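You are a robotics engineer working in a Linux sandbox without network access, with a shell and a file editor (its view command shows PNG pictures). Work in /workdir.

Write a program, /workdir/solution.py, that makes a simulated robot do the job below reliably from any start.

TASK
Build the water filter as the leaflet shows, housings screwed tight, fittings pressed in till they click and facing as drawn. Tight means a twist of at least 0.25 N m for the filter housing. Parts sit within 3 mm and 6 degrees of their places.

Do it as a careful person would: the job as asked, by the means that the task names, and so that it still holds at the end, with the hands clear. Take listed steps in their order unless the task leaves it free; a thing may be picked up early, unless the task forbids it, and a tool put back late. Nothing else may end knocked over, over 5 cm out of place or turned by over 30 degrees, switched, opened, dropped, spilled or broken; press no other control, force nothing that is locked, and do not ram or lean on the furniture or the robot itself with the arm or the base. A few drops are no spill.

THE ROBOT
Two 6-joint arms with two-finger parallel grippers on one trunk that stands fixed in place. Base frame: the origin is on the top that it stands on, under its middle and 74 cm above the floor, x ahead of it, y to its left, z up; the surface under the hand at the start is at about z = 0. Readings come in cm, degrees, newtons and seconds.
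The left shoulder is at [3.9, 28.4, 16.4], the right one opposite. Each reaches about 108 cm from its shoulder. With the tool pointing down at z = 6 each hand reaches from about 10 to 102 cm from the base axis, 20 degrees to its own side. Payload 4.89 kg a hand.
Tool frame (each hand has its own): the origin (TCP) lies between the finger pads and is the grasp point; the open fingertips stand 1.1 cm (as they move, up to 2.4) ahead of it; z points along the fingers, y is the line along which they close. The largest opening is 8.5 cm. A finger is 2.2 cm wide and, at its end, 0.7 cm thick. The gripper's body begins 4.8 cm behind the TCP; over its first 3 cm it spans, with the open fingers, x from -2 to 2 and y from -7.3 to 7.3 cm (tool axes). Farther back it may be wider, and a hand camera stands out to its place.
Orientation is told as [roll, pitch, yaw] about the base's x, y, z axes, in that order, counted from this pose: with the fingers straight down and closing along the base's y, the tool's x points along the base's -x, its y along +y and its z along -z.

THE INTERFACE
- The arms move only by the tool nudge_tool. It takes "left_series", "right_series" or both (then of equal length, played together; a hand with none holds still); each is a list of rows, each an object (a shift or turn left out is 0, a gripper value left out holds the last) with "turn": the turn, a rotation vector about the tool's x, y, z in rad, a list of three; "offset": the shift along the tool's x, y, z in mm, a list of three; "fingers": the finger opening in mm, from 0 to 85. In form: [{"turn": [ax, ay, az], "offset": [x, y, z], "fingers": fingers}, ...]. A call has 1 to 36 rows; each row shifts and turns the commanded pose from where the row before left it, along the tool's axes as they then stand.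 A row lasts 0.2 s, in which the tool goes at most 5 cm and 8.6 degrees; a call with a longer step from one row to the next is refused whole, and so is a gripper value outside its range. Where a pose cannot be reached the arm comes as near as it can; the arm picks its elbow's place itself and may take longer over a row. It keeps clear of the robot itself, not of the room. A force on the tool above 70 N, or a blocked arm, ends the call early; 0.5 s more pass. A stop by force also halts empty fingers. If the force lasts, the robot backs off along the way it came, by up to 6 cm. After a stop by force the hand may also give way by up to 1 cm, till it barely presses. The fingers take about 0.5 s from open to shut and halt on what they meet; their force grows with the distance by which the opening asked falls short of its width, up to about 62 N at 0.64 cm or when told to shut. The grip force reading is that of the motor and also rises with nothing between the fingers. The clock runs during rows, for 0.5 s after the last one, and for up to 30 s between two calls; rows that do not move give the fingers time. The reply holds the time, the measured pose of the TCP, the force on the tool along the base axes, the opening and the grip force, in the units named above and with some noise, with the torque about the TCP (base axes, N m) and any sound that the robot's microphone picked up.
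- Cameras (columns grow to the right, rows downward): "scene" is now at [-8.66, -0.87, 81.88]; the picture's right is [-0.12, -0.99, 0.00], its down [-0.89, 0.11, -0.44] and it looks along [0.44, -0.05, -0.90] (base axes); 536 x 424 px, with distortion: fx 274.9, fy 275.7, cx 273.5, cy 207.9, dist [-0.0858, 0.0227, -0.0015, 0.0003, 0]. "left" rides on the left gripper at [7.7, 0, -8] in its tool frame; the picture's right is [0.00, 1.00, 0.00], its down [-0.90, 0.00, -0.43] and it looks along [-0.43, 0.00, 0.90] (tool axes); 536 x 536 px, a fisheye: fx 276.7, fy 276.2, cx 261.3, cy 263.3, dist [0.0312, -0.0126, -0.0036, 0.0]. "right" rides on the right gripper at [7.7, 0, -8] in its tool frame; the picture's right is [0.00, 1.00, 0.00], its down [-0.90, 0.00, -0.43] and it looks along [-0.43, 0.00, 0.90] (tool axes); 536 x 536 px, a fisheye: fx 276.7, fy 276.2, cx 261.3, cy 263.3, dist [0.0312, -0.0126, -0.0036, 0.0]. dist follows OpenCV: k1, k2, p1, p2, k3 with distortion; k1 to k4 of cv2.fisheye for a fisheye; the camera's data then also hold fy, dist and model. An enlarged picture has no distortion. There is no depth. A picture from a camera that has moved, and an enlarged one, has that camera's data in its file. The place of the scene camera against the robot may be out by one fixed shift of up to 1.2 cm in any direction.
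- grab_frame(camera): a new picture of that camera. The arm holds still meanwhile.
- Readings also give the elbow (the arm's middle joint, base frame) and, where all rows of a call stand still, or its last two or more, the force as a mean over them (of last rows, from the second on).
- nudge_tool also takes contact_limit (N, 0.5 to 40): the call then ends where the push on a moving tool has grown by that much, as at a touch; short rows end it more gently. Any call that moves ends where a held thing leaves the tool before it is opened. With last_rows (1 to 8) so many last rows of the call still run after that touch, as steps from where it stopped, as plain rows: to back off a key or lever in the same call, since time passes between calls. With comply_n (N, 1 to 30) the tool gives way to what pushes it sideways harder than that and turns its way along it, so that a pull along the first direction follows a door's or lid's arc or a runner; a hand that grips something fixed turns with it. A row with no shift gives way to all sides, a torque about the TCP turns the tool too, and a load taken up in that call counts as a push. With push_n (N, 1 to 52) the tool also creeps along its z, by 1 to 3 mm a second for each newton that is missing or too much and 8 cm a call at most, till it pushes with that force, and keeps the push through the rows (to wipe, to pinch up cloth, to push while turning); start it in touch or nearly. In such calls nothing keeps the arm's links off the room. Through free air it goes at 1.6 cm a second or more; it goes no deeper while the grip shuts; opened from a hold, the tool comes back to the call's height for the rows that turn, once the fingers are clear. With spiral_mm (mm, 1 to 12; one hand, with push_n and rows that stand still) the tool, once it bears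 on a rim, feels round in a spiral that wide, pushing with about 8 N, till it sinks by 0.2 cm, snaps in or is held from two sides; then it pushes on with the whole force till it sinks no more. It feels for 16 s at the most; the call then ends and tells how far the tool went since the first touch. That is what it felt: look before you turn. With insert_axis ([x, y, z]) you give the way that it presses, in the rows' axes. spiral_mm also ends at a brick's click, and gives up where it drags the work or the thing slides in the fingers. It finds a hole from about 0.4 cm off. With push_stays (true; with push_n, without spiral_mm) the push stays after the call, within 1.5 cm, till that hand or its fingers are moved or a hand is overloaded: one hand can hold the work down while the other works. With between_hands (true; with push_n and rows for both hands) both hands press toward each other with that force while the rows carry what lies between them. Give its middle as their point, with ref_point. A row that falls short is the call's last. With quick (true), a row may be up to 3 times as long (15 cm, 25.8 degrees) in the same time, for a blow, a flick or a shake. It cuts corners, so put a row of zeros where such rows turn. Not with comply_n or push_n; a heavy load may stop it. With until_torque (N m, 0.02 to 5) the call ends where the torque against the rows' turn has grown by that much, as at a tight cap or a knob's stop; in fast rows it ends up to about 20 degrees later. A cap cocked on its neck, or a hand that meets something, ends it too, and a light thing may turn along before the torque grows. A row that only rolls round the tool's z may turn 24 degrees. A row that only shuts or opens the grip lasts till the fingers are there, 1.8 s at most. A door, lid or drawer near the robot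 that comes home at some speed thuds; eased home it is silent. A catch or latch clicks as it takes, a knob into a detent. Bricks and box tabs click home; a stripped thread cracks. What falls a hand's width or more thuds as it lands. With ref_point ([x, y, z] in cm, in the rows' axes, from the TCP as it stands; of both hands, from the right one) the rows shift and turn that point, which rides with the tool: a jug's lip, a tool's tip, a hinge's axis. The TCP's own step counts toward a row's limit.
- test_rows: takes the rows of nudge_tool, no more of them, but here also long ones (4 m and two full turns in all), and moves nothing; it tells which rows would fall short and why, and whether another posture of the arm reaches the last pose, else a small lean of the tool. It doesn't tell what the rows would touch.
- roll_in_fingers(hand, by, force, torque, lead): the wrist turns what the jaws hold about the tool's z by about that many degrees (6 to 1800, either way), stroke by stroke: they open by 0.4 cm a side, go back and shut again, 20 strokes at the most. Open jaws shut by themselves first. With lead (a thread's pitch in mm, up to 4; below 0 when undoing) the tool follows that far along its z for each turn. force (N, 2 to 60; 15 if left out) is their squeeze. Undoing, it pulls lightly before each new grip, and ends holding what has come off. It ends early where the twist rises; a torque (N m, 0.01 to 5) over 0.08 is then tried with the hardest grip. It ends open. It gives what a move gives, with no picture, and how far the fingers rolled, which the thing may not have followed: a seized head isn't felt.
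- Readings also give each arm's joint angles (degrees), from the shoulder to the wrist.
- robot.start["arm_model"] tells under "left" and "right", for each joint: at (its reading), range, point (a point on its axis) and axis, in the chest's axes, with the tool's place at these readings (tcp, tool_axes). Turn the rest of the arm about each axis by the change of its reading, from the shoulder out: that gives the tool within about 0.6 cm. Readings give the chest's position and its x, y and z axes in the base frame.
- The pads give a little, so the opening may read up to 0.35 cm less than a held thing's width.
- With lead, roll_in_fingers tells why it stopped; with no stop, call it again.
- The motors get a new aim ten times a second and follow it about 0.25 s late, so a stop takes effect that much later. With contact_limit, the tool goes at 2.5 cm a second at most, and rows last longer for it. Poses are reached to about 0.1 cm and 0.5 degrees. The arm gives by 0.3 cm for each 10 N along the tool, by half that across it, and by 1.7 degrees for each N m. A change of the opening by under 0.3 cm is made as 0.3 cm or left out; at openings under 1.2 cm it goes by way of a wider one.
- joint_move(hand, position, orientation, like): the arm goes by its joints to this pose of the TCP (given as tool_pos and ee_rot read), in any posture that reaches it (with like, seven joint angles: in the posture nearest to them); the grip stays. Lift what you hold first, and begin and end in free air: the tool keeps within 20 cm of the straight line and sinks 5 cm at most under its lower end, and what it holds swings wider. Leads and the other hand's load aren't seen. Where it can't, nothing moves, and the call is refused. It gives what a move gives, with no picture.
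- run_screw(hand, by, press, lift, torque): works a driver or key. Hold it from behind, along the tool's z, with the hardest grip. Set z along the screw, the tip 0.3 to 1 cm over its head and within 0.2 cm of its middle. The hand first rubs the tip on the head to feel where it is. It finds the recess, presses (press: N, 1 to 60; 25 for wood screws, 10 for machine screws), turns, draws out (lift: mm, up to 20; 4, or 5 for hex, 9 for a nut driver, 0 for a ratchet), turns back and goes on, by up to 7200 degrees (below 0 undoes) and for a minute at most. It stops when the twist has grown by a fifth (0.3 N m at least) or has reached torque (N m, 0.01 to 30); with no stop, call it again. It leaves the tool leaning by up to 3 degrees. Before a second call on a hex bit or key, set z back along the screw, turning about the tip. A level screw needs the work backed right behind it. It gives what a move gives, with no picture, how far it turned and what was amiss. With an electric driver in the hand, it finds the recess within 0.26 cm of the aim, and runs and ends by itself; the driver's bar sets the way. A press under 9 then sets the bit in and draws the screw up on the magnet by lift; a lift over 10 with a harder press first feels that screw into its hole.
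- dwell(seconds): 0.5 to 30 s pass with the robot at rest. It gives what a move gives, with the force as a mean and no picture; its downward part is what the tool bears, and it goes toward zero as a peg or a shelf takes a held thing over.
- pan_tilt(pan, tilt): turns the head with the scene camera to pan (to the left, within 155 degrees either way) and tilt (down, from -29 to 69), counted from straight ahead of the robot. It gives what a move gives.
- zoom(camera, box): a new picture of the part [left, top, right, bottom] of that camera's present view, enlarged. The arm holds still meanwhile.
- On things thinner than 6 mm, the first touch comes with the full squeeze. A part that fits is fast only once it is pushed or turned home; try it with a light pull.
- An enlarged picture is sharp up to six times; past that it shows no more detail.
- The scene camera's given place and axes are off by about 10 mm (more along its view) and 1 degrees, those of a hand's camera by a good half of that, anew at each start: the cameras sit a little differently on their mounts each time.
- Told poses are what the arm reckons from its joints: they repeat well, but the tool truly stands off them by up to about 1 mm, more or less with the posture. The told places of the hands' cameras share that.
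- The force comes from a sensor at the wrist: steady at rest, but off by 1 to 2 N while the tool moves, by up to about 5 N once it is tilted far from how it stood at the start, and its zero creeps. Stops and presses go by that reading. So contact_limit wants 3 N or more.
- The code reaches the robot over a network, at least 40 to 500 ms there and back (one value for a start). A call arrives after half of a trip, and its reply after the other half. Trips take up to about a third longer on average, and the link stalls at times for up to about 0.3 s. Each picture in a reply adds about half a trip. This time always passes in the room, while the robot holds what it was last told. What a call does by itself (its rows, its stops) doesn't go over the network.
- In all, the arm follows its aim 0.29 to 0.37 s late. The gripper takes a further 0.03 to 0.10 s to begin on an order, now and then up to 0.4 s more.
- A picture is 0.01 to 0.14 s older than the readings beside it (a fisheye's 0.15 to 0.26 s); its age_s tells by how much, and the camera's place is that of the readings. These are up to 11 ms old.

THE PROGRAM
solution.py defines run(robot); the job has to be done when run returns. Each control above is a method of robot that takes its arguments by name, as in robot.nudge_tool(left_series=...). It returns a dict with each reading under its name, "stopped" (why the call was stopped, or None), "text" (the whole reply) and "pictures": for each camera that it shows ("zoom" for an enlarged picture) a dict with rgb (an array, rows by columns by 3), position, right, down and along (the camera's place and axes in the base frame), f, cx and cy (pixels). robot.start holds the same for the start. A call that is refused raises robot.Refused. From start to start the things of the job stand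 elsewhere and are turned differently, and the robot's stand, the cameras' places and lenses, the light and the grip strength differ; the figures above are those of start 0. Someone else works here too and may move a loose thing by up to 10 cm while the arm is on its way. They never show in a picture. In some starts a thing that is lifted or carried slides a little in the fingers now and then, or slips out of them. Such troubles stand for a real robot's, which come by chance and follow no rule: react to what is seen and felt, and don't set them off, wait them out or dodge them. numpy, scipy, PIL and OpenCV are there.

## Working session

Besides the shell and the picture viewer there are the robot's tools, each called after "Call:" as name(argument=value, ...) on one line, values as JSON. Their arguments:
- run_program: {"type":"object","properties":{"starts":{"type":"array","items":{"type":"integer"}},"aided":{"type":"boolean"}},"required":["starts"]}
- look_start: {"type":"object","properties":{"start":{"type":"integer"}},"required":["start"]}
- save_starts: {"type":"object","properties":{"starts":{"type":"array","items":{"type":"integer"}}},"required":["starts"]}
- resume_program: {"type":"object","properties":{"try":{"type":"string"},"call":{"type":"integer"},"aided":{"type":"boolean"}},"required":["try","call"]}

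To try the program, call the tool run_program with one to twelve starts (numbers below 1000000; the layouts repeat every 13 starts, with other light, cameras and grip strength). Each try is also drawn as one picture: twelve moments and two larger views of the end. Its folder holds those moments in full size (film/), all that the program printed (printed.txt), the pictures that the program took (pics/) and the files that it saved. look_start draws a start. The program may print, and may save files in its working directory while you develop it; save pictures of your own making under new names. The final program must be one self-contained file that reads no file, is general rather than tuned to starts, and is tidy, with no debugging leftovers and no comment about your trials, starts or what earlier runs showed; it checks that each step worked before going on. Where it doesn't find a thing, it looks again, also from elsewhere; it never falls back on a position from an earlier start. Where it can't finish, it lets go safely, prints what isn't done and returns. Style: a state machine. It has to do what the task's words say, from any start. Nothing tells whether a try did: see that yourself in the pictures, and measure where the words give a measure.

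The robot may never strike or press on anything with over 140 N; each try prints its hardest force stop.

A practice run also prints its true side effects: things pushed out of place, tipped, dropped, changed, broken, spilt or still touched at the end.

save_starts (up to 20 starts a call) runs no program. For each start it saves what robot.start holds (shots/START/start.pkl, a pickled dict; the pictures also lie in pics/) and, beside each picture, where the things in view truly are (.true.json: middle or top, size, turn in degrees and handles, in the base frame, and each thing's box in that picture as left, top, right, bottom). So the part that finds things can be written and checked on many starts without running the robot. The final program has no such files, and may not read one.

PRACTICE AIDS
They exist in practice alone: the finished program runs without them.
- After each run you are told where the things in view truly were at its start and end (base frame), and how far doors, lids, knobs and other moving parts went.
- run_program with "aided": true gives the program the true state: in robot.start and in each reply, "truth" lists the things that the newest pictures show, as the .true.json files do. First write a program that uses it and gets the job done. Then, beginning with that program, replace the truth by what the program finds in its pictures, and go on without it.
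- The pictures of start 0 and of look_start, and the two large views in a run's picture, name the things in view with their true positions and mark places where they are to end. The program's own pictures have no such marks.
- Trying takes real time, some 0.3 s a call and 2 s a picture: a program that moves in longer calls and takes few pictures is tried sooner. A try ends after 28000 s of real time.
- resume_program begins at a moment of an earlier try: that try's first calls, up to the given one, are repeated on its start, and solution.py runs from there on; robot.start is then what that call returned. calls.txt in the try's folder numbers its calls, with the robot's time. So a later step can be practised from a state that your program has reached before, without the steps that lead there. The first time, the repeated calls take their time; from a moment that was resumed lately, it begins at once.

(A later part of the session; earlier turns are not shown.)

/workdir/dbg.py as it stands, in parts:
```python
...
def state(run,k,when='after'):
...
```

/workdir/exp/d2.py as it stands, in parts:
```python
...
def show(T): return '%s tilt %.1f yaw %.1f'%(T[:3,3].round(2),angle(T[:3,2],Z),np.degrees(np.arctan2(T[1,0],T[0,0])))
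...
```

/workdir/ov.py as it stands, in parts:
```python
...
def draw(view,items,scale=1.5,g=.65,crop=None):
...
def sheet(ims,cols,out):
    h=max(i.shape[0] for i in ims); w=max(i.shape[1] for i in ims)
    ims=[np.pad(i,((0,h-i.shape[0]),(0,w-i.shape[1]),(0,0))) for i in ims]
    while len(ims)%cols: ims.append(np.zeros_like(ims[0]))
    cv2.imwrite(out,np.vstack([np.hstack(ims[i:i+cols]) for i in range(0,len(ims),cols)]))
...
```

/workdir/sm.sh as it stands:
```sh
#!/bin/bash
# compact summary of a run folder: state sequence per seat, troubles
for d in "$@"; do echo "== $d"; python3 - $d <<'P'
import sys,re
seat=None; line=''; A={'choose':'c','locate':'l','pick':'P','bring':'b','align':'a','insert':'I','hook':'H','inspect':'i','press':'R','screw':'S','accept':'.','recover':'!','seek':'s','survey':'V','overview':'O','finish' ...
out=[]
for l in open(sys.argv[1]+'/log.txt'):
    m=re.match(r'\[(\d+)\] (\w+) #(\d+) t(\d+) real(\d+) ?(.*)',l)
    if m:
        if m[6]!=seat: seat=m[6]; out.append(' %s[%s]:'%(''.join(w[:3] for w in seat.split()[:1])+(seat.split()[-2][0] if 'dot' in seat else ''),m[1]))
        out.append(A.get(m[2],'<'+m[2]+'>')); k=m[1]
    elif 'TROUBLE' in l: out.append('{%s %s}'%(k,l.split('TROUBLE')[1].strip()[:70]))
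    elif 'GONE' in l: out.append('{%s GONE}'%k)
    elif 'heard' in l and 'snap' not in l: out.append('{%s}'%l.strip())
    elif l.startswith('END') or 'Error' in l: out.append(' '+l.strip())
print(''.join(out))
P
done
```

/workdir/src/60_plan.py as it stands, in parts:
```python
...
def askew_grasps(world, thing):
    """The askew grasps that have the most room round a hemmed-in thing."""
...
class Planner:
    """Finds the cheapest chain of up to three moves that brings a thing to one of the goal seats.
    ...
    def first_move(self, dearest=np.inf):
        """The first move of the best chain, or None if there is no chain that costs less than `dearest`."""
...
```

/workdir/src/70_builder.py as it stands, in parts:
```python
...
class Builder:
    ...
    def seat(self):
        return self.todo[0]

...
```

```bash
cd /workdir && for d in runs/028_start* runs/030_start*; do echo -n "$d: "; awk '/^\[/{g=($0~/gasket/)} g&&/seen|press pressed/{ if($1=="seen"){match($0,/ t[0-9.]+ /); t=substr($0,RSTART,RLENGTH); match($0,/off \[[^]]*\]/); o=substr($0,RSTART,RLENGTH); n=split(o,a,/[ \]]+/); printf "%s h%s;", t, a[n-1]} else printf "%s ", $3}' $d/log.txt; echo; done | cut -c1-330; grep -h -A14 "press #89" runs/030_start60/detail.txt | cut -c1-200; cat > t43.py <<'E'
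from dbg import *
ims=[]
for k in (10,12,16,30):
    b,V=state('030_start60',k); t=b.thing
    for v in V: ims.append(draw(v,[t.body] if k==10 else [],crop=(t.centre,9,300)))
    t.seat=None
    for h in b.hands: h.aim=h.T
    m=Planner(b.hands,t,[b.seat]).first_move(9)
    print(k,show(t.T),m and (m.cost,m.hand.side,m.seat.name,show(m.source@m.grasp.G)))
    if not m:
        m=Planner(b.hands,t,[b.seat],askew_grasps(b.world,t)).first_move(10); print('  askew',m and (m.cost,m.hand.side,m.seat.name,show(m.source@m.grasp.G)))
sheet(ims,4,'v/a.png')
E
python3 t43.py
```

```text
runs/028_start0:  t5.8  h1.55; t1.9  h0.11; t4.5  h1.6; t1.4  h0.12; t4.9  h1.63; t1.6  h0.12;
runs/028_start2:  t4.9  h1.53; t6.8  h0.31; t0.8  h0.06; t6.1  h1.58; t4.4  h0.29; t4.0  h0.32; t1.3  h0.31; t5.0  h0.28; t2.0  h0.27; t4.3  h0.33; t0.9  h0.21; t5.1  h0.26; t0.7  h0.13; t5.9  h1.55; t3.9  h0.29; t5.5  h0.41; t2.7  h0.38; t3.0  h0.36; t4.5  h0.18;
runs/028_start3:  t5.4  h1.58; t2.0  h0.19; t5.9  h1.57; t1.2  h0.16; t13.3  h1.07; t1.5  h0.24; t1.2  h0.12;
runs/028_start4:  t4.0  h1.48; t3.2  h0.19; t5.9  h1.47; t3.2  h0.18; t5.4  h1.57; t2.1  h0.15;
runs/030_start53:  t4.9  h1.55;True  t4.7  h0.27; t5.6  h1.6;True  t2.7  h0.27; t3.9  h1.62;True  t2.0  h0.19;
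runs/030_start57:  t11.5  h1.45;True  t1.2  h0.24; t5.4  h1.48;True  t4.7  h0.25; t6.1  h1.59;True  t1.1  h0.2;
runs/030_start58:  t6.1  h1.56;True  t4.2  h0.12; t5.9  h1.46;True  t1.5  h0.12; t5.3  h1.55;True  t4.4  h0.13;
runs/030_start59:  t7.0  h1.46;True  t2.7  h0.18; t7.1  h1.53;True  t0.6  h0.08; t5.5  h1.49;True  t2.1  h0.16;
runs/030_start60:  t14.3  h1.2;False  t14.2  h1.29;False  t16.9  h1.25;True  t20.9  h1.39;True  t24.7  h1.31;True  t24.0  h1.26;True  t21.7  h1.23;True  t23.7  h1.31;True  t21.6  h1.35;True  t20.1  h1.34;False  t24.3  h1.28;True  t25.4  h1.28;True  t20.9  h1.33;False  t23.6  h1.33;False  t22.1  h1.3;True 
runs/030_start61:  t5.1  h1.55;True  t5.4  h0.23; t6.7  h1.59;True  t0.9  h0.1; t5.0  h1.51;True  t0.5  h0.11;
runs/030_start62:  t6.4  h1.7;True  t4.4  h0.32; t5.6  h1.7;True  t1.2  h0.33; t4.4  h1.72;True  t2.5  h0.27;
[11] press #89 t172 real497 gasket at the white dot
   #90 nudge l n1  f48.0 -> [29.29, 2.36, 18.99] [0.0, 12.3, 0.1] w4.80 g0 F[-0.1, 0.0, -0.4] M[-0.03, 0.0, 0.0]  
   #92 nudge l n1  f -> [27.34, 2.47, 15.46] [0.5, 8.0, 1.9] w4.80 g0 F[0.4, 0.5, 0.2] M[-0.08, 0.06, 0.03]  
   #93 nudge l n4 {'contact_limit': 12} f -> [23.34, 2.65, 8.31] [0.2, -0.2, 4.9] w4.80 g0 F[0.3, 0.9, 0.3] M[-0.12, 0.04, 0.02]  
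   #94 zoom left [143, 178, 367, 402]
      fit in press moved [-0.03  0.03  0.01] [-0.  -0.1  0. ] agree 0.83 vis 0.79 
   #95 nudge l n2  f -> [23.36, 2.67, 8.0] [0.2, -0.1, 4.9] w4.80 g0 F[0.2, 0.2, 0.1] M[-0.03, 0.04, 0.02]  
   #96 nudge l n7 {'contact_limit': 35} f -> [23.36, 2.63, 6.3] [-1.3, -0.6, 4.5] w4.60 g38 F[0.5, 2.0, 1.2] M[-0.55, -0.03, -0.42] stopped in row 7 (left hand): the force on the tool changed by as mu
   #97 nudge l n3  f -> [23.37, 2.66, 9.6] [1.3, 0.4, 4.8] w4.84 g0 F[0.1, 0.3, -0.2] M[-0.05, 0.0, 0.0]  
      press pressed False 
[12] inspect #97 t186 real506 gasket at the white dot
   #98 zoom left [99, 118, 407, 426]
   #100 nudge l n12  f -> [27.47, 6.76, 19.01] [0.0, 12.0, 45.3] w4.84 g0 F[0.0, 1.1, -0.8] M[-0.18, 0.02, 0.02]  
   #101 zoom left [153, 88, 364, 299]
      follow_base True 0.86 [31.35  5.46  0.  ] t0.0 y20 | true [31.3, 5.3] y19.0 
10 [23.35  2.61  4.4 ] tilt 14.3 yaw 18.5 None
  askew (np.float64(2.3414643578596186), 'left', 'gasket at the white dot', '[23.64  4.14  7.69] tilt 165.7 yaw 169.2')
12 [23.34  2.56  4.49] tilt 14.2 yaw 18.6 (np.float64(2.2323469046139173), 'left', 'gasket at the white dot', '[23.74  4.13  7.54] tilt 165.8 yaw 165.5')
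16 [23.31  2.5   4.59] tilt 20.9 yaw 18.7 (np.float64(1.7209441245260062), 'left', 'gasket at the white dot', '[23.16  3.75  7.8 ] tilt 159.1 yaw -173.0')
30 [23.44  2.54  4.48] tilt 24.3 yaw 21.7 (np.float64(1.9091754552925078), 'left', 'gasket at the white dot', '[22.61  3.21  7.77] tilt 155.7 yaw -129.0')
```

View /workdir/v/a.png

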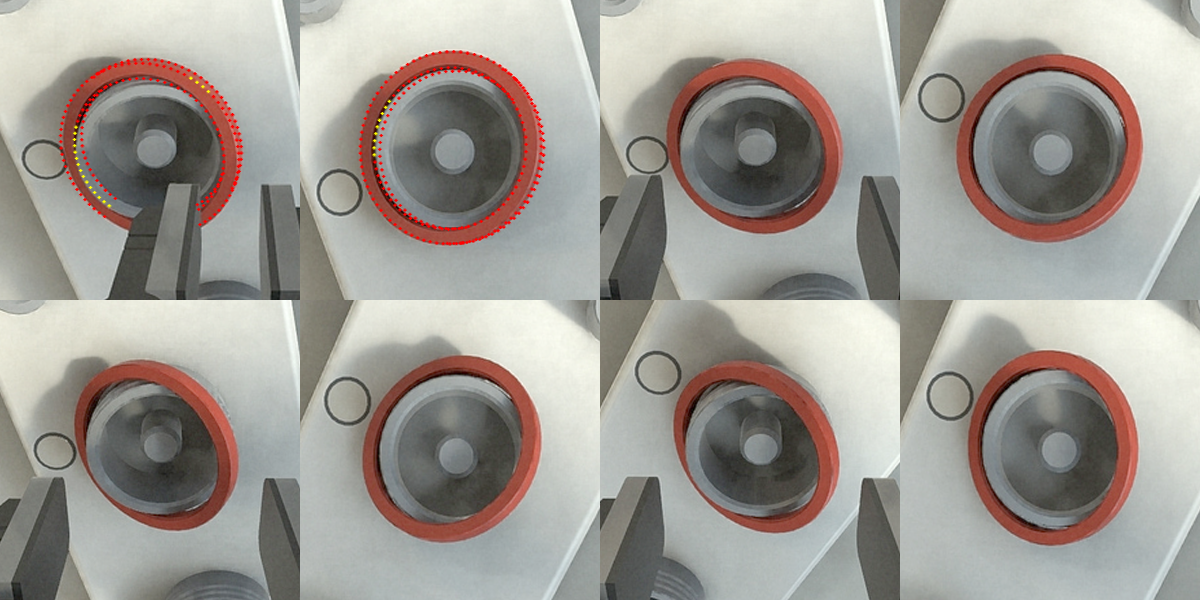

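```bash
cd /workdir && for s in 53 57 58 61 62; do echo "== $s"; grep -E "^\[| n1  f[0-9]" runs/030_start$s/detail.txt | awk '/^\[/{st=$2; nm=$6; next} st=="pick"{match($0,/ f[0-9.]+ /); f=substr($0,RSTART+2,4); match($0,/ w[0-9.]+ g[0-9]+/); w=substr($0,RSTART,RLENGTH); if(w!~/g0$/) printf "%s f%s%s; ", substr(nm,1,4), f, w}'; echo; done; for s in 57 61 62; do echo "== $s"; awk '/^\[/{p=($2=="push"||($2=="insert"&&$0!~/cartr|housing/)); if($2=="push")print} p&&/nudge/' runs/030_start$s/detail.txt | sed -E 's/stopped in row.*/STOP/; s/nudge//; s/M\[[^]]*\]//' | cut -c1-150 | tail -32; done
```

```text
== 53
gask f0.0  w0.65 g50; gask f0.0  w0.65 g50; gask f0.0  w0.68 g50; whit f27.5 w3.38 g49; blac f27.5 w3.38 g49; gree f27.5 w3.31 g39; plug f8.3  w1.60 g51; plug f8.3  w1.60 g50; plug f8.3  w1.56 g32; hous f45.5 w5.40 g51; hous f45.5 w5.40 g50; hous f45.5 w5.40 g50; hous f45.5 w5.40 g50; hous f45.5 w5.36 g50; gaug f30.2 w3.80 g50; gaug f30.2 w3.80 g50; gaug f30.2 w3.80 g50; elbo f33.3 w4.07 g50; elbo f33.3 w4.10 g50; elbo f12.5 w1.98 g51; knob f16.9 w2.51 g50; coll f25.5 w3.34 g50; spou f2.5  w0.99 g35; 
== 57
gask f0.0  w0.63 g51; gask f0.0  w0.69 g51; gask f0.0  w0.63 g51; whit f27.5 w3.33 g26; blac f27.5 w3.39 g28; gree f27.5 w3.36 g30; plug f8.3  w1.59 g31; plug f8.3  w1.59 g30; plug f8.3  w1.56 g31; plug f8.3  w1.59 g31; hous f45.5 w5.37 g41; hous f45.5 w5.43 g51; hous f45.5 w5.40 g46; gaug f30.2 w3.81 g31; gaug f9.5  w1.80 g37; elbo f34.5 w4.20 g31; elbo f33.3 w4.08 g36; elbo f12.5 w1.95 g31; knob f16.9 w2.55 g46; coll f25.5 w3.33 g31; spou f2.5  w0.99 g36; spou f2.5  w0.96 g36; spou f2.5  w0.96 g36; spou f2.5  w0.99 g36; 
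== 58
gask f0.0  w0.68 g51; gask f0.0  w0.65 g51; gask f0.0  w0.65 g52; whit f27.5 w3.34 g43; blac f27.5 w3.38 g40; gree f27.5 w3.31 g32; plug f8.3  w1.60 g52; plug f8.3  w1.60 g52; plug f8.3  w1.56 g34; hous f45.5 w5.40 g51; hous f45.5 w5.32 g51; hous f45.5 w5.32 g50; hous f45.5 w5.43 g52; hous f45.5 w5.32 g51; gaug f30.2 w3.80 g50; gaug f30.2 w3.80 g51; elbo f33.3 w4.07 g52; elbo f33.3 w4.10 g50; elbo f33.3 w4.07 g51; elbo f12.5 w1.98 g52; knob f16.9 w2.58 g51; coll f25.5 w3.27 g51; spou f2.5  w0.99 g33; 
== 61
gask f0.0  w0.67 g56; gask f0.0  w0.64 g56; gask f0.0  w0.67 g56; whit f27.5 w3.39 g33; blac f27.5 w3.33 g28; gree f27.5 w3.28 g28; plug f8.3  w1.57 g34; plug f8.3  w1.60 g34; plug f8.3  w1.60 g34; hous f45.5 w5.44 g50; hous f45.5 w5.44 g45; hous f45.5 w5.44 g50; gaug f30.2 w3.81 g34; gaug f9.5  w1.79 g44; elbo f8.3  w0.80 g2; elbo f8.3  w1.57 g34; elbo f33.3 w4.08 g34; elbo f12.5 w1.95 g34; elbo f12.5 w1.95 g33; elbo f33.3 w4.13 g39; elbo f12.5 w1.95 g34; elbo f12.5 w1.95 g34; elbo f12.5 w1.95 g34; elbo f12.5 w1.95 g34; elbo f12.5 w1.95 g34; elbo f12.5 w2.00 g34; elbo f12.5 w1.95 g34; elbo f12.5 w2.00 g34; elbo f12.5 w1.95 g34; 
== 62
gask f0.69 w0.00 g36; gask f0.0  w0.68 g46; gask f0.0  w0.68 g45; gask f0.0  w0.68 g44; whit f27.5 w3.29 g36; whit f27.5 w3.40 g44; blac f27.5 w3.33 g40; gree f27.5 w3.33 g40; plug f8.3  w1.60 g29; plug f8.3  w1.60 g46; plug f8.3  w1.56 g28; plug f8.3  w1.56 g46; hous f45.5 w5.36 g45; hous f45.5 w5.43 g46; hous f45.5 w5.43 g46; gaug f30.2 w3.80 g45; gaug f9.5  w1.81 g38; elbo f34.5 w4.20 g46; elbo f33.3 w4.08 g44; elbo f12.5 w1.96 g46; knob f16.9 w2.56 g45; coll f25.5 w3.29 g45; spou f2.5  w1.01 g32; 
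== 57
   #382  l n9 {'contact_limit': 20} f -> [24.2, -8.83, 14.81] [-0.1, 0.1, -129.9] w1.56 g31 F[-0.5, 3.6, 15.4]   
[89] push #382 t685 real972 plug at the green dot
   #383  l n13 {'contact_limit': 25} f -> [24.26, -8.83, 14.43] [0.0, 0.0, -129.9] w1.56 g31 F[0.9, -0.6, 1.5]  STOP
   #384  l n13 {'contact_limit': 40} f -> [24.23, -8.8, 14.42] [0.1, 0.0, -129.9] w1.56 g31 F[0.3, -0.1, 2.4]  STOP
[93] push #400 t721 real1006 plug at the green dot
   #401  r n13 {'contact_limit': 25} f -> [24.32, -8.47, 14.86] [0.1, -0.2, 5.3] w1.59 g31 F[-0.1, -1.0, 0.6]  STOP
   #402  r n13 {'contact_limit': 40} f -> [24.33, -8.47, 14.48] [-0.3, -0.4, 5.2] w1.59 g31 F[0.0, -1.2, 2.0]  STOP
   #644  r n11 {'contact_limit': 5} f -> [30.5, -36.93, 6.72] [-33.4, -38.7, 139.4] w3.81 g30 F[-3.6, 1.2, -3.2]  STOP
   #670  r n11 {'contact_limit': 5} f -> [46.59, -3.09, 10.15] [0.2, 0.5, 20.5] w1.80 g37 F[0.0, 0.8, 0.4]  STOP
   #671  r n2 {'push_n': 20, 'spiral_mm': 4} f -> [46.7, -3.11, 9.05] [-0.1, 0.2, 20.6] w1.80 g37 F[-0.6, 0.4, 0.7]  STOP
[140] push #671 t1306 real1739 gauge
   #698  r n8 {'contact_limit': 5} f -> [49.38, -13.26, 2.94] [0.3, 14.4, 30.3] w4.20 g31 F[-1.3, 0.7, 2.0]  STOP
   #729  r n11 {'contact_limit': 5} f -> [29.69, -27.24, 6.66] [0.2, 45.2, 87.0] w4.08 g36 F[2.4, 1.4, 3.7]  STOP
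   #730  r n2 {'push_n': 9, 'spiral_mm': 4} f -> [29.5, -27.1, 5.42] [0.0, 45.7, 86.8] w4.08 g36 F[1.8, 1.6, 4.0]  STOP
   #760  r n11 {'contact_limit': 5} f -> [44.85, 1.32, 8.15] [0.1, 0.0, -159.6] w1.95 g31 F[-1.4, 0.4, 1.5]  STOP
[164] push #760 t1481 real1912 elbow
   #761  r n13 {'contact_limit': 25} f -> [44.83, 1.29, 8.0] [0.1, 0.0, -159.6] w1.95 g31 F[-2.7, -0.9, -1.7]  STOP
   #789  r n11 {'contact_limit': 5} f -> [17.87, -8.17, 7.74] [0.3, 0.8, 154.9] w2.55 g46 F[-0.6, 0.5, 0.4]  STOP
[174] push #789 t1537 real1975 knob
   #790  r n13 {'contact_limit': 25} f -> [17.84, -8.16, 6.87] [0.3, 0.7, 154.9] w2.55 g46 F[-2.0, 0.1, 2.6]  STOP
   #791  r n13 {'contact_limit': 40} f -> [17.89, -8.24, 5.7] [0.2, 0.9, 155.1] w2.55 g43 F[-0.8, 0.0, 2.3]  STOP
   #819  r n12 {'contact_limit': 5} f -> [19.64, -12.3, 5.81] [-0.3, -9.9, 80.7] w3.27 g31 F[-1.3, -0.1, 0.4]  STOP
   #851  r n13 {'contact_limit': 5} f -> [19.11, -13.26, 18.69] [0.0, -0.2, -159.1] w0.99 g36 F[-0.7, 0.5, 0.7]  STOP
[193] push #851 t1665 real2110 spout
   #852  r n13 {'contact_limit': 25} f -> [19.1, -13.21, 18.69] [0.0, -0.2, -159.1] w0.99 g36 F[-1.0, 0.4, 1.7]  STOP
   #853  r n13 {'contact_limit': 40} f -> [19.23, -13.13, 17.31] [-0.1, 0.4, -159.1] w0.99 g36 F[-2.1, 0.5, 28.7]   
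   #993  r n8 {'contact_limit': 5} f -> [46.33, -11.27, 2.48] [0.0, 0.7, -120.7] w0.96 g37 F[-0.2, 1.1, 1.1]  STOP
   #1024  r n13 {'contact_limit': 5} f -> [20.89, -14.67, 12.52] [-0.9, -44.6, 111.8] w0.99 g36 F[-4.0, 1.5, -3.1]  STOP
   #1025  r n2 {'push_n': 20, 'spiral_mm': 4} f -> [20.96, -14.58, 12.29] [-0.9, -44.9, 111.9] w0.99 g36 F[-5.5, -0.8, 3.4]   
[234] push #1025 t2077 real2653 spout
   #1026  r n13 {'contact_limit': 25} f -> [21.01, -14.59, 11.38] [-1.0, -45.5, 112.0] w0.99 g36 F[-4.3, 2.2, -2.4]  STOP
   #1027  r n13 {'contact_limit': 40} f -> [21.15, -14.75, 11.24] [-0.2, -46.0, 111.5] w0.99 g36 F[-3.9, 0.0, -3.6]  STOP
== 61
   #881  r n13 {'contact_limit': 40} f -> [13.05, 3.84, 7.18] [-0.2, 0.4, 140.5] w1.95 g33 F[0.2, 0.7, 1.7]  STOP
[187] push #899 t1720 real2250 elbow
   #900  l n13 {'contact_limit': 25} f -> [13.23, 3.76, 8.35] [-0.9, -0.2, -45.5] w1.95 g33 F[0.9, 0.6, 0.7]  STOP
   #901  l n13 {'contact_limit': 40} f -> [13.29, 3.67, 7.3] [-0.3, -0.6, -45.5] w1.95 g32 F[1.5, 5.9, 37.9]   
   #935  l n11 {'contact_limit': 5} f -> [13.04, 3.52, 9.28] [-0.4, 1.4, 142.7] w1.95 g34 F[0.1, 0.1, 1.9]  STOP
   #936  l n2 {'push_n': 20, 'spiral_mm': 4} f -> [12.67, 3.03, 8.15] [0.2, 1.6, 142.8] w1.95 g33 F[0.1, 0.2, 2.0]  STOP
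[195] push #936 t1797 real2384 elbow
   #937  l n13 {'contact_limit': 25} f -> [12.69, 2.99, 8.13] [0.2, 1.6, 142.8] w1.95 g34 F[0.0, 0.5, 1.7]  STOP
   #938  l n13 {'contact_limit': 40} f -> [12.72, 2.94, 7.15] [0.1, 1.6, 142.8] w1.95 g34 F[-0.9, -3.5, 2.4]  STOP
[199] push #953 t1838 real2437 elbow
   #954  l n13 {'contact_limit': 25} f -> [12.66, 3.28, 8.52] [1.3, -0.8, -35.7] w1.95 g34 F[1.0, 0.3, 0.4]  STOP
   #955  l n13 {'contact_limit': 40} f -> [12.76, 3.2, 7.35] [1.3, -1.2, -35.7] w1.95 g34 F[0.6, 7.1, 33.0]   
   #988  l n11 {'contact_limit': 5} f -> [12.71, 3.31, 8.49] [-0.1, 1.3, 143.6] w1.95 g34 F[0.5, 0.4, 1.6]  STOP
[207] push #988 t1912 real2530 elbow
   #989  l n13 {'contact_limit': 25} f -> [12.77, 3.27, 8.41] [-0.1, 1.3, 143.6] w1.95 g34 F[0.1, 0.4, 1.2]  STOP
   #990  l n13 {'contact_limit': 40} f -> [12.87, 3.19, 7.18] [-0.1, 1.7, 143.6] w1.95 g34 F[0.2, 5.0, 34.4]   
[211] push #1006 t1955 real2592 elbow
   #1007  l n13 {'contact_limit': 25} f -> [12.76, 3.52, 8.45] [-0.5, -0.5, -34.2] w1.95 g33 F[0.9, 1.3, 1.4]  STOP
   #1008  l n13 {'contact_limit': 40} f -> [12.86, 3.45, 7.27] [-0.5, -1.3, -34.2] w1.95 g34 F[2.6, 9.5, 33.6]   
   #1040  l n11 {'contact_limit': 5} f -> [12.9, 3.52, 9.34] [-0.1, 1.1, 143.3] w1.95 g34 F[0.5, 0.8, 0.3]  STOP
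   #1041  l n2 {'push_n': 20, 'spiral_mm': 4} f -> [12.93, 3.69, 8.5] [1.2, 2.0, 143.2] w1.95 g34 F[0.7, 0.2, 2.3]  STOP
[219] push #1041 t2033 real2704 elbow
   #1042  l n13 {'contact_limit': 25} f -> [12.91, 3.64, 8.42] [1.1, 2.0, 143.2] w1.95 g34 F[0.7, 0.4, 1.6]  STOP
   #1043  l n13 {'contact_limit': 40} f -> [12.99, 3.55, 7.3] [1.2, 2.5, 143.2] w1.95 g34 F[-0.8, 2.9, 35.5]   
[223] push #1058 t2076 real2765 elbow
   #1059  l n13 {'contact_limit': 25} f -> [12.92, 3.63, 8.43] [-0.3, 0.0, -40.1] w2.00 g33 F[2.8, 1.0, 1.0]  STOP
   #1060  l n13 {'contact_limit': 40} f -> [12.99, 3.59, 7.2] [-0.1, -0.4, -40.1] w1.95 g33 F[3.5, 5.9, 33.2]   
   #1092  l n11 {'contact_limit': 5} f -> [13.03, 3.77, 9.34] [-0.2, 1.0, 142.4] w1.95 g34 F[0.6, 1.0, 1.0]  STOP
   #1093  l n2 {'push_n': 20, 'spiral_mm': 4} f -> [12.9, 3.78, 8.53] [-1.0, 2.1, 142.5] w1.95 g34 F[1.4, 1.0, 2.4]  STOP
[231] push #1093 t2144 real2883 elbow
   #1094  l n13 {'contact_limit': 25} f -> [12.95, 3.75, 8.37] [-1.0, 2.0, 142.5] w1.95 g34 F[1.0, 0.9, 0.8]  STOP
   #1095  l n13 {'contact_limit': 40} f -> [13.03, 3.69, 7.28] [-0.9, 2.7, 142.5] w1.95 g33 F[2.3, 4.4, 35.1]   
== 62
   #401  l n9 {'contact_limit': 20} f -> [32.09, -1.62, 14.64] [0.0, -1.0, -50.1] w1.60 g46 F[1.3, -0.8, 8.6]   
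[87] push #401 t581 real923 plug at the black dot
   #402  l n13 {'contact_limit': 25} f -> [32.07, -1.63, 14.5] [-0.1, -0.9, -50.1] w1.60 g45 F[0.4, -1.0, -0.1]  STOP
   #403  l n13 {'contact_limit': 40} f -> [32.06, -1.66, 14.44] [0.2, -0.4, -50.1] w1.60 g47 F[0.3, -0.7, 0.6]  STOP
   #435  l n9 {'contact_limit': 20} f -> [40.1, -4.54, 14.63] [0.0, -0.6, -5.1] w1.56 g28 F[-0.1, 0.5, 9.7]   
[97] push #435 t631 real973 plug at the green dot
   #436  l n13 {'contact_limit': 25} f -> [40.1, -4.57, 14.44] [-0.1, -0.9, -5.1] w1.56 g28 F[-0.3, 0.2, 0.8]  STOP
   #437  l n13 {'contact_limit': 40} f -> [40.13, -4.59, 14.43] [0.0, -0.9, -5.1] w1.56 g28 F[0.3, -0.1, 0.3]  STOP
[101] push #456 t664 real1005 plug at the green dot
   #457  r n13 {'contact_limit': 25} f -> [40.23, -4.53, 14.9] [0.0, 1.0, -4.7] w1.56 g46 F[-0.4, 0.3, 0.5]  STOP
   #458  r n13 {'contact_limit': 40} f -> [40.26, -4.54, 14.9] [0.1, 0.9, -4.7] w1.56 g46 F[-0.2, 0.2, 0.8]  STOP
   #703  r n11 {'contact_limit': 5} f -> [32.25, -41.38, 6.52] [-59.4, -27.2, 158.4] w3.80 g45 F[-1.3, 1.7, -1.0]  STOP
   #732  r n11 {'contact_limit': 5} f -> [18.97, 5.6, 9.33] [0.1, 0.2, 159.8] w1.81 g37 F[-0.8, 0.3, -0.4]  STOP
[148] push #732 t1199 real1674 gauge
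   #733  r n13 {'contact_limit': 25} f -> [18.97, 5.61, 9.33] [0.2, 0.2, 159.8] w1.81 g38 F[-1.3, -0.3, 0.9]  STOP
   #734  r n13 {'contact_limit': 40} f -> [18.97, 5.56, 9.19] [0.2, 0.2, 159.8] w1.81 g38 F[-1.0, -0.5, 0.8]  STOP
   #765  l n8 {'contact_limit': 5} f -> [45.98, 6.0, 2.9] [0.1, -12.1, -0.4] w4.20 g45 F[-1.9, 0.3, 0.2]  STOP
   #797  l n11 {'contact_limit': 5} f -> [31.03, -31.64, 7.14] [-0.1, -30.0, -89.0] w4.08 g44 F[-1.2, 1.2, 1.2]  STOP
   #798  l n2 {'push_n': 9, 'spiral_mm': 4} f -> [31.0, -31.54, 5.99] [0.5, -31.1, -89.4] w4.08 g44 F[-0.6, 0.2, 3.0]  STOP
   #831  r n11 {'contact_limit': 5} f -> [17.77, 1.16, 9.25] [0.0, 0.0, -19.5] w1.96 g46 F[-0.8, 1.0, 0.0]  STOP
   #832  r n2 {'push_n': 20, 'spiral_mm': 4} f -> [17.86, 0.87, 8.2] [-0.1, 0.8, -19.6] w1.96 g46 F[-0.5, 1.0, 0.2]  STOP
[172] push #832 t1369 real1850 elbow
   #833  r n13 {'contact_limit': 25} f -> [17.89, 0.91, 8.19] [-0.2, 0.8, -19.5] w1.96 g46 F[-0.8, 0.6, 1.6]  STOP
   #834  r n13 {'contact_limit': 40} f -> [17.85, 0.86, 8.05] [0.0, 0.8, -19.5] w1.96 g46 F[-0.7, 0.8, -3.3]  STOP
   #863  r n11 {'contact_limit': 5} f -> [44.47, -8.99, 6.92] [0.1, 0.2, -49.7] w2.56 g45 F[-0.1, 1.0, 0.4]  STOP
[182] push #863 t1422 real1910 knob
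   #864  r n13 {'contact_limit': 25} f -> [44.5, -9.02, 6.79] [0.1, 0.2, -49.7] w2.56 g45 F[-0.8, 1.1, 0.4]  STOP
   #897  r n12 {'contact_limit': 5} f -> [45.83, -4.6, 7.13] [0.0, 0.7, 25.6] w3.29 g44 F[-0.8, 1.1, 0.2]  STOP
   #898  r n2 {'push_n': 9, 'spiral_mm': 4} f -> [45.98, -4.52, 5.7] [-0.1, 0.1, 25.6] w3.29 g45 F[-0.5, 0.9, 0.3]  STOP
   #935  r n13 {'contact_limit': 5} f -> [46.9, -4.73, 17.94] [0.0, 0.3, -19.5] w1.01 g33 F[-1.2, 0.4, 0.5]  STOP
[201] push #935 t1530 real2039 spout
   #936  r n13 {'contact_limit': 25} f -> [46.78, -4.72, 17.71] [0.1, 0.2, -19.5] w1.01 g33 F[-3.3, 0.5, 0.9]  STOP
```

```bash
cd /workdir && for s in 53 58; do echo "== $s"; awk '/^\[/{p=(($2=="push"||$2=="insert")&&$0~/gauge|elbow|knob|spout/); if($2=="push")print} p&&/nudge/' runs/030_start$s/detail.txt | sed -E 's/stopped in row.*\): /STOP /; s/the force on the tool changed by as.*(snap|click).*/CLICK/; s/the force on the tool.*//; s/nudge//' | cut -c1-170 | tail -34; done; grep -h "heard" runs/030_start58/log.txt | cut -c1-100
```

```text
== 53
[69] push #309 t451 real752 plug at the white dot
[79] push #343 t497 real800 plug at the black dot
[89] push #379 t544 real857 plug at the green dot
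   #683  l n8 {'contact_limit': 5} f -> [44.17, -8.08, 2.96] [-0.3, 0.0, 0.2] w3.80 g50 F[0.5, -0.3, 1.0] M[0.06, -0.01, 0.04] STOP 
   #717  l n8 {'contact_limit': 5} f -> [23.5, 8.85, 2.97] [0.2, -28.8, -149.9] w3.80 g49 F[1.7, 1.4, 2.1] M[-0.14, 0.08, 0.08] STOP 
   #751  r n11 {'contact_limit': 5} f -> [43.95, 7.77, 8.5] [-59.1, -26.9, -14.8] w3.80 g49 F[-1.4, 0.9, 6.0] M[0.51, -0.14, 0.13] STOP 
[157] push #751 t1233 real1646 gauge
   #752  r n13 {'contact_limit': 25} f -> [43.96, 7.71, 8.36] [-59.1, -26.5, -14.2] w3.80 g49 F[-1.7, -2.1, 7.2] M[0.66, -0.1, 0.17] STOP CLICK
   #780  r n8 {'contact_limit': 5} f -> [36.52, -13.85, 2.94] [0.2, -13.3, 0.1] w4.07 g50 F[1.1, -0.9, 0.6] M[0.18, 0.15, 0.02] STOP 
   #810  r n11 {'contact_limit': 5} f -> [25.51, -28.38, 6.42] [-0.9, -58.6, -52.2] w4.10 g50 F[-1.2, -0.5, 2.6] M[0.29, 0.01, 0.12] STOP 
   #811  r n2 {'push_n': 9, 'spiral_mm': 4} f -> [25.24, -28.16, 5.17] [-0.4, -59.5, -52.9] w4.10 g50 F[-1.7, -1.2, 3.2] M[0.4, 0.08, 0.18] STOP it sank and bears again, 
   #841  l n11 {'contact_limit': 5} f -> [41.36, 9.45, 8.14] [0.1, 0.2, -142.3] w1.98 g51 F[0.7, -0.5, 1.1] M[0.04, 0.06, 0.06] STOP 
[181] push #841 t1395 real1811 elbow
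   #842  l n13 {'contact_limit': 25} f -> [41.38, 9.43, 8.13] [0.1, 0.2, -142.4] w1.98 g51 F[0.3, -0.5, 1.9] M[0.05, 0.04, 0.08] STOP 
   #843  l n13 {'contact_limit': 40} f -> [41.32, 9.45, 7.97] [0.2, 0.3, -142.4] w1.98 g51 F[-1.1, -0.6, 1.1] M[0.1, -0.16, 0.06] STOP CLICK
   #874  r n11 {'contact_limit': 5} f -> [18.82, -8.04, 7.86] [0.4, -1.5, -6.9] w2.51 g50 F[0.8, 0.3, 0.1] M[0.0, 0.22, 0.0] STOP 
   #875  r n2 {'push_n': 20, 'spiral_mm': 4} f -> [18.8, -7.97, 6.84] [0.1, -0.9, -6.9] w2.51 g50 F[0.0, -1.8, 6.8] M[0.06, 0.31, 0.0] STOP it sank and bears again, or is
[191] push #875 t1452 real1886 knob
   #876  r n13 {'contact_limit': 25} f -> [18.85, -7.98, 6.68] [0.1, -0.8, -6.9] w2.51 g50 F[2.4, -1.8, -1.0] M[0.11, 0.29, -0.03] STOP CLICK
   #944  r n13 {'contact_limit': 5} f -> [21.34, -12.1, 18.7] [0.0, 0.3, 38.5] w0.99 g35 F[0.9, 0.0, -0.9] M[-0.01, 0.09, -0.02] STOP 
[210] push #944 t1558 real1995 spout
   #945  r n13 {'contact_limit': 25} f -> [21.3, -12.0, 17.62] [0.0, 0.2, 38.5] w0.99 g35 F[-1.9, 0.0, -0.3] M[0.05, 0.16, -0.02] STOP CLICK
== 58
[69] push #327 t591 real875 plug at the white dot
[79] push #361 t649 real940 plug at the black dot
[89] push #393 t708 real997 plug at the green dot
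   #732  r n8 {'contact_limit': 5} f -> [39.49, 3.19, 2.85] [0.2, 0.9, -29.9] w3.80 g51 F[0.3, 0.3, 0.3] M[-0.03, 0.03, 0.02] STOP 
   #767  l n11 {'contact_limit': 5} f -> [37.65, -15.14, 8.88] [-32.7, 38.1, -130.0] w3.80 g52 F[-0.7, -0.5, 2.1] M[0.04, -0.06, -0.06] STOP 
[154] push #767 t1468 real1952 gauge
   #768  l n13 {'contact_limit': 25} f -> [37.64, -15.06, 8.72] [-33.2, 38.4, -130.7] w3.80 g52 F[-1.2, 3.2, 1.4] M[0.29, -0.04, -0.19] STOP CLICK
   #802  r n8 {'contact_limit': 5} f -> [27.1, 8.68, 2.8] [0.3, -0.5, -150.3] w4.07 g50 F[0.4, 0.3, 0.2] M[-0.02, 0.03, 0.02] STOP 
   #838  r n11 {'contact_limit': 5} f -> [22.36, -28.5, 6.45] [-0.8, -59.5, -59.0] w4.07 g49 F[-0.4, -1.4, 1.4] M[0.11, -0.13, 0.17] STOP 
   #839  r n2 {'push_n': 9, 'spiral_mm': 4} f -> [22.07, -28.14, 5.2] [-0.1, -60.4, -60.0] w4.07 g48 F[-1.1, -1.5, 0.7] M[0.14, -0.12, 0.22] STOP it sank and bears again,
   #869  r n11 {'contact_limit': 5} f -> [22.85, -29.15, 6.97] [-0.3, 37.9, 120.1] w4.07 g51 F[0.1, -1.0, -0.2] M[0.14, -0.04, 0.07] STOP 
   #870  r n2 {'push_n': 9, 'spiral_mm': 4} f -> [22.84, -29.09, 5.87] [-0.1, 38.2, 119.3] w4.07 g51 F[-1.3, -1.1, 7.2] M[-0.03, -0.13, 0.07]  
   #898  r n11 {'contact_limit': 5} f -> [39.29, -8.66, 8.86] [0.4, -0.3, -18.6] w1.98 g52 F[-0.2, 1.2, 0.8] M[0.06, 0.04, 0.03] STOP 
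[185] push #898 t1763 real2251 elbow
   #899  r n13 {'contact_limit': 25} f -> [39.24, -8.58, 8.72] [0.3, -0.2, -18.6] w1.98 g52 F[-3.1, 2.9, 0.4] M[0.14, 0.1, 0.03] STOP CLICK
   #937  l n11 {'contact_limit': 5} f -> [11.99, 1.28, 7.13] [0.0, -14.5, -33.7] w2.58 g50 F[-0.4, 0.0, 0.7] M[0.01, -0.1, -0.02] STOP 
[195] push #937 t1846 real2332 knob
   #938  l n13 {'contact_limit': 25} f -> [11.99, 1.29, 7.12] [0.0, -14.8, -33.7] w2.58 g50 F[-0.6, 0.5, 0.3] M[-0.03, -0.14, -0.04] STOP 
   #939  l n13 {'contact_limit': 40} f -> [12.11, 1.25, 6.08] [-0.1, -15.3, -33.8] w2.51 g49 F[3.4, 0.2, -2.7] M[-0.21, -0.29, 0.0] STOP CLICK
   #1008  r n13 {'contact_limit': 5} f -> [10.51, -3.17, 18.89] [0.3, -0.2, 160.6] w0.99 g34 F[0.1, -0.3, -0.2] M[0.01, -0.02, 0.03] STOP 
[214] push #1008 t2006 real2506 spout
   #1009  r n13 {'contact_limit': 25} f -> [10.5, -3.14, 18.88] [0.3, -0.2, 160.9] w0.99 g33 F[0.3, 0.0, -0.1] M[0.0, 0.05, 0.03] STOP 
   #1010  r n13 {'contact_limit': 40} f -> [10.51, -3.11, 17.58] [0.4, 0.1, 160.8] w0.99 g33 F[-2.1, -3.3, 28.5] M[-0.38, 0.06, -0.01]  
      heard snap #768
      heard snap #899
      heard snap #939
```

```bash
cd /workdir && grep -A8 -E "^   #901 " runs/030_start61/detail.txt | cut -c1-170; ./sm.sh runs/030_start59; sed -n '/^\[10[3-6]\]/,+5p' runs/030_start59/log.txt | cut -c1-180 | head -30; grep -h -E "GONE|no longer where" runs/0[23]*/log.txt | sort | uniq -c | cut -c1-150
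```

```text
   #901 nudge l n13 {'contact_limit': 40} f -> [13.29, 3.67, 7.3] [-0.3, -0.6, -45.5] w1.95 g32 F[1.5, 5.9, 37.9] M[0.3, -0.21, 0.08]  
[188] release #901 t1726 real2268 elbow
   #902 nudge l n1  f26.5 -> [13.22, 3.65, 7.37] [0.0, -0.6, -45.5] w2.59 g0 F[-1.7, 0.0, 3.1] M[0.01, -0.03, 0.11]  
   #903 nudge l n4  f -> [13.13, 3.8, 8.91] [-0.8, 0.0, -45.5] w2.64 g0 F[-0.3, 0.3, 0.2] M[-0.05, 0.01, 0.03]  
      release at [13.3   3.62  2.35] t0.7 y135 height -1.04 
[189] inspect #903 t1730 real2277 elbow
   #904 zoom left [111, 141, 441, 471]
      way_out n3 
      way_out n4 
== runs/030_start59
 gasw[0]:OV{1 the left camera could not be calibrated}!OVsclPbaHriRi. gasb[17]:clPbaHriRi. gasg[28]:clPbaHriRi. whiw[39]:clPbaIri. blab[48]:clPbaIri. greg[57]:clPbaIri. pluw[66]:clPbaIuri. plub[76]:clPbaIuri. plug[86]:clPbaIrclPbaIuri. houw[103]:clPbaIriS. houb[113]:clPbaIriS. houg[123]:clPbbbbbbbbbbbbbbbbF END todo 6 troubles 1 t1245 real1676
[103] choose #441 t696 real1013 housing at the white dot
      first_move housing n263 2.97 right w5.30 gcost0.28 lean32 open6.9 -> housing at the white dot lean60 
      first_move housing n2 1.01 right w5.30 gcost0.00 lean0 open6.9 -> housing at the white dot lean0 
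      first_move housing n0 None 
[104] locate #441 t696 real1015 housing at the white dot
      detect ['housing'] any=(False,)
[105] pick #447 t706 real1024 housing at the white dot
      first_move housing n2 1.03 right w5.30 gcost0.00 lean0 open6.9 -> housing at the white dot lean0 
      fit in pick moved [-0.01  0.03 -0.  ] [-0.1  0.1  0. ] agree 0.73 vis 0.89 0.73 | true [45.0, -35.5, 6.0] t0 y-89.0 err [-0.07  0.11 -0.  ]
      measure_grip 0.72 d[ 0.11  0.02 -0.04] r[ 0.3  1.3 -0.3] w5.31 at [ 44.85 -35.28   4.21] t1.5 y-45 | true [45.0, -35.4, 9.2] t1 y-89.0 err [-0.03  0.08  0.01] 
[106] bring #458 t724 real1038 housing at the white dot
      first_move housing n2 1.00 right w5.30 gcost0.00 lean0 open5.3 -> housing at the white dot lean1 
      1       review GONE [('spout', array([ 36.5, -31.5,   9.3]))] 
      4   !!! TROUBLE the part is no longer where it was
```

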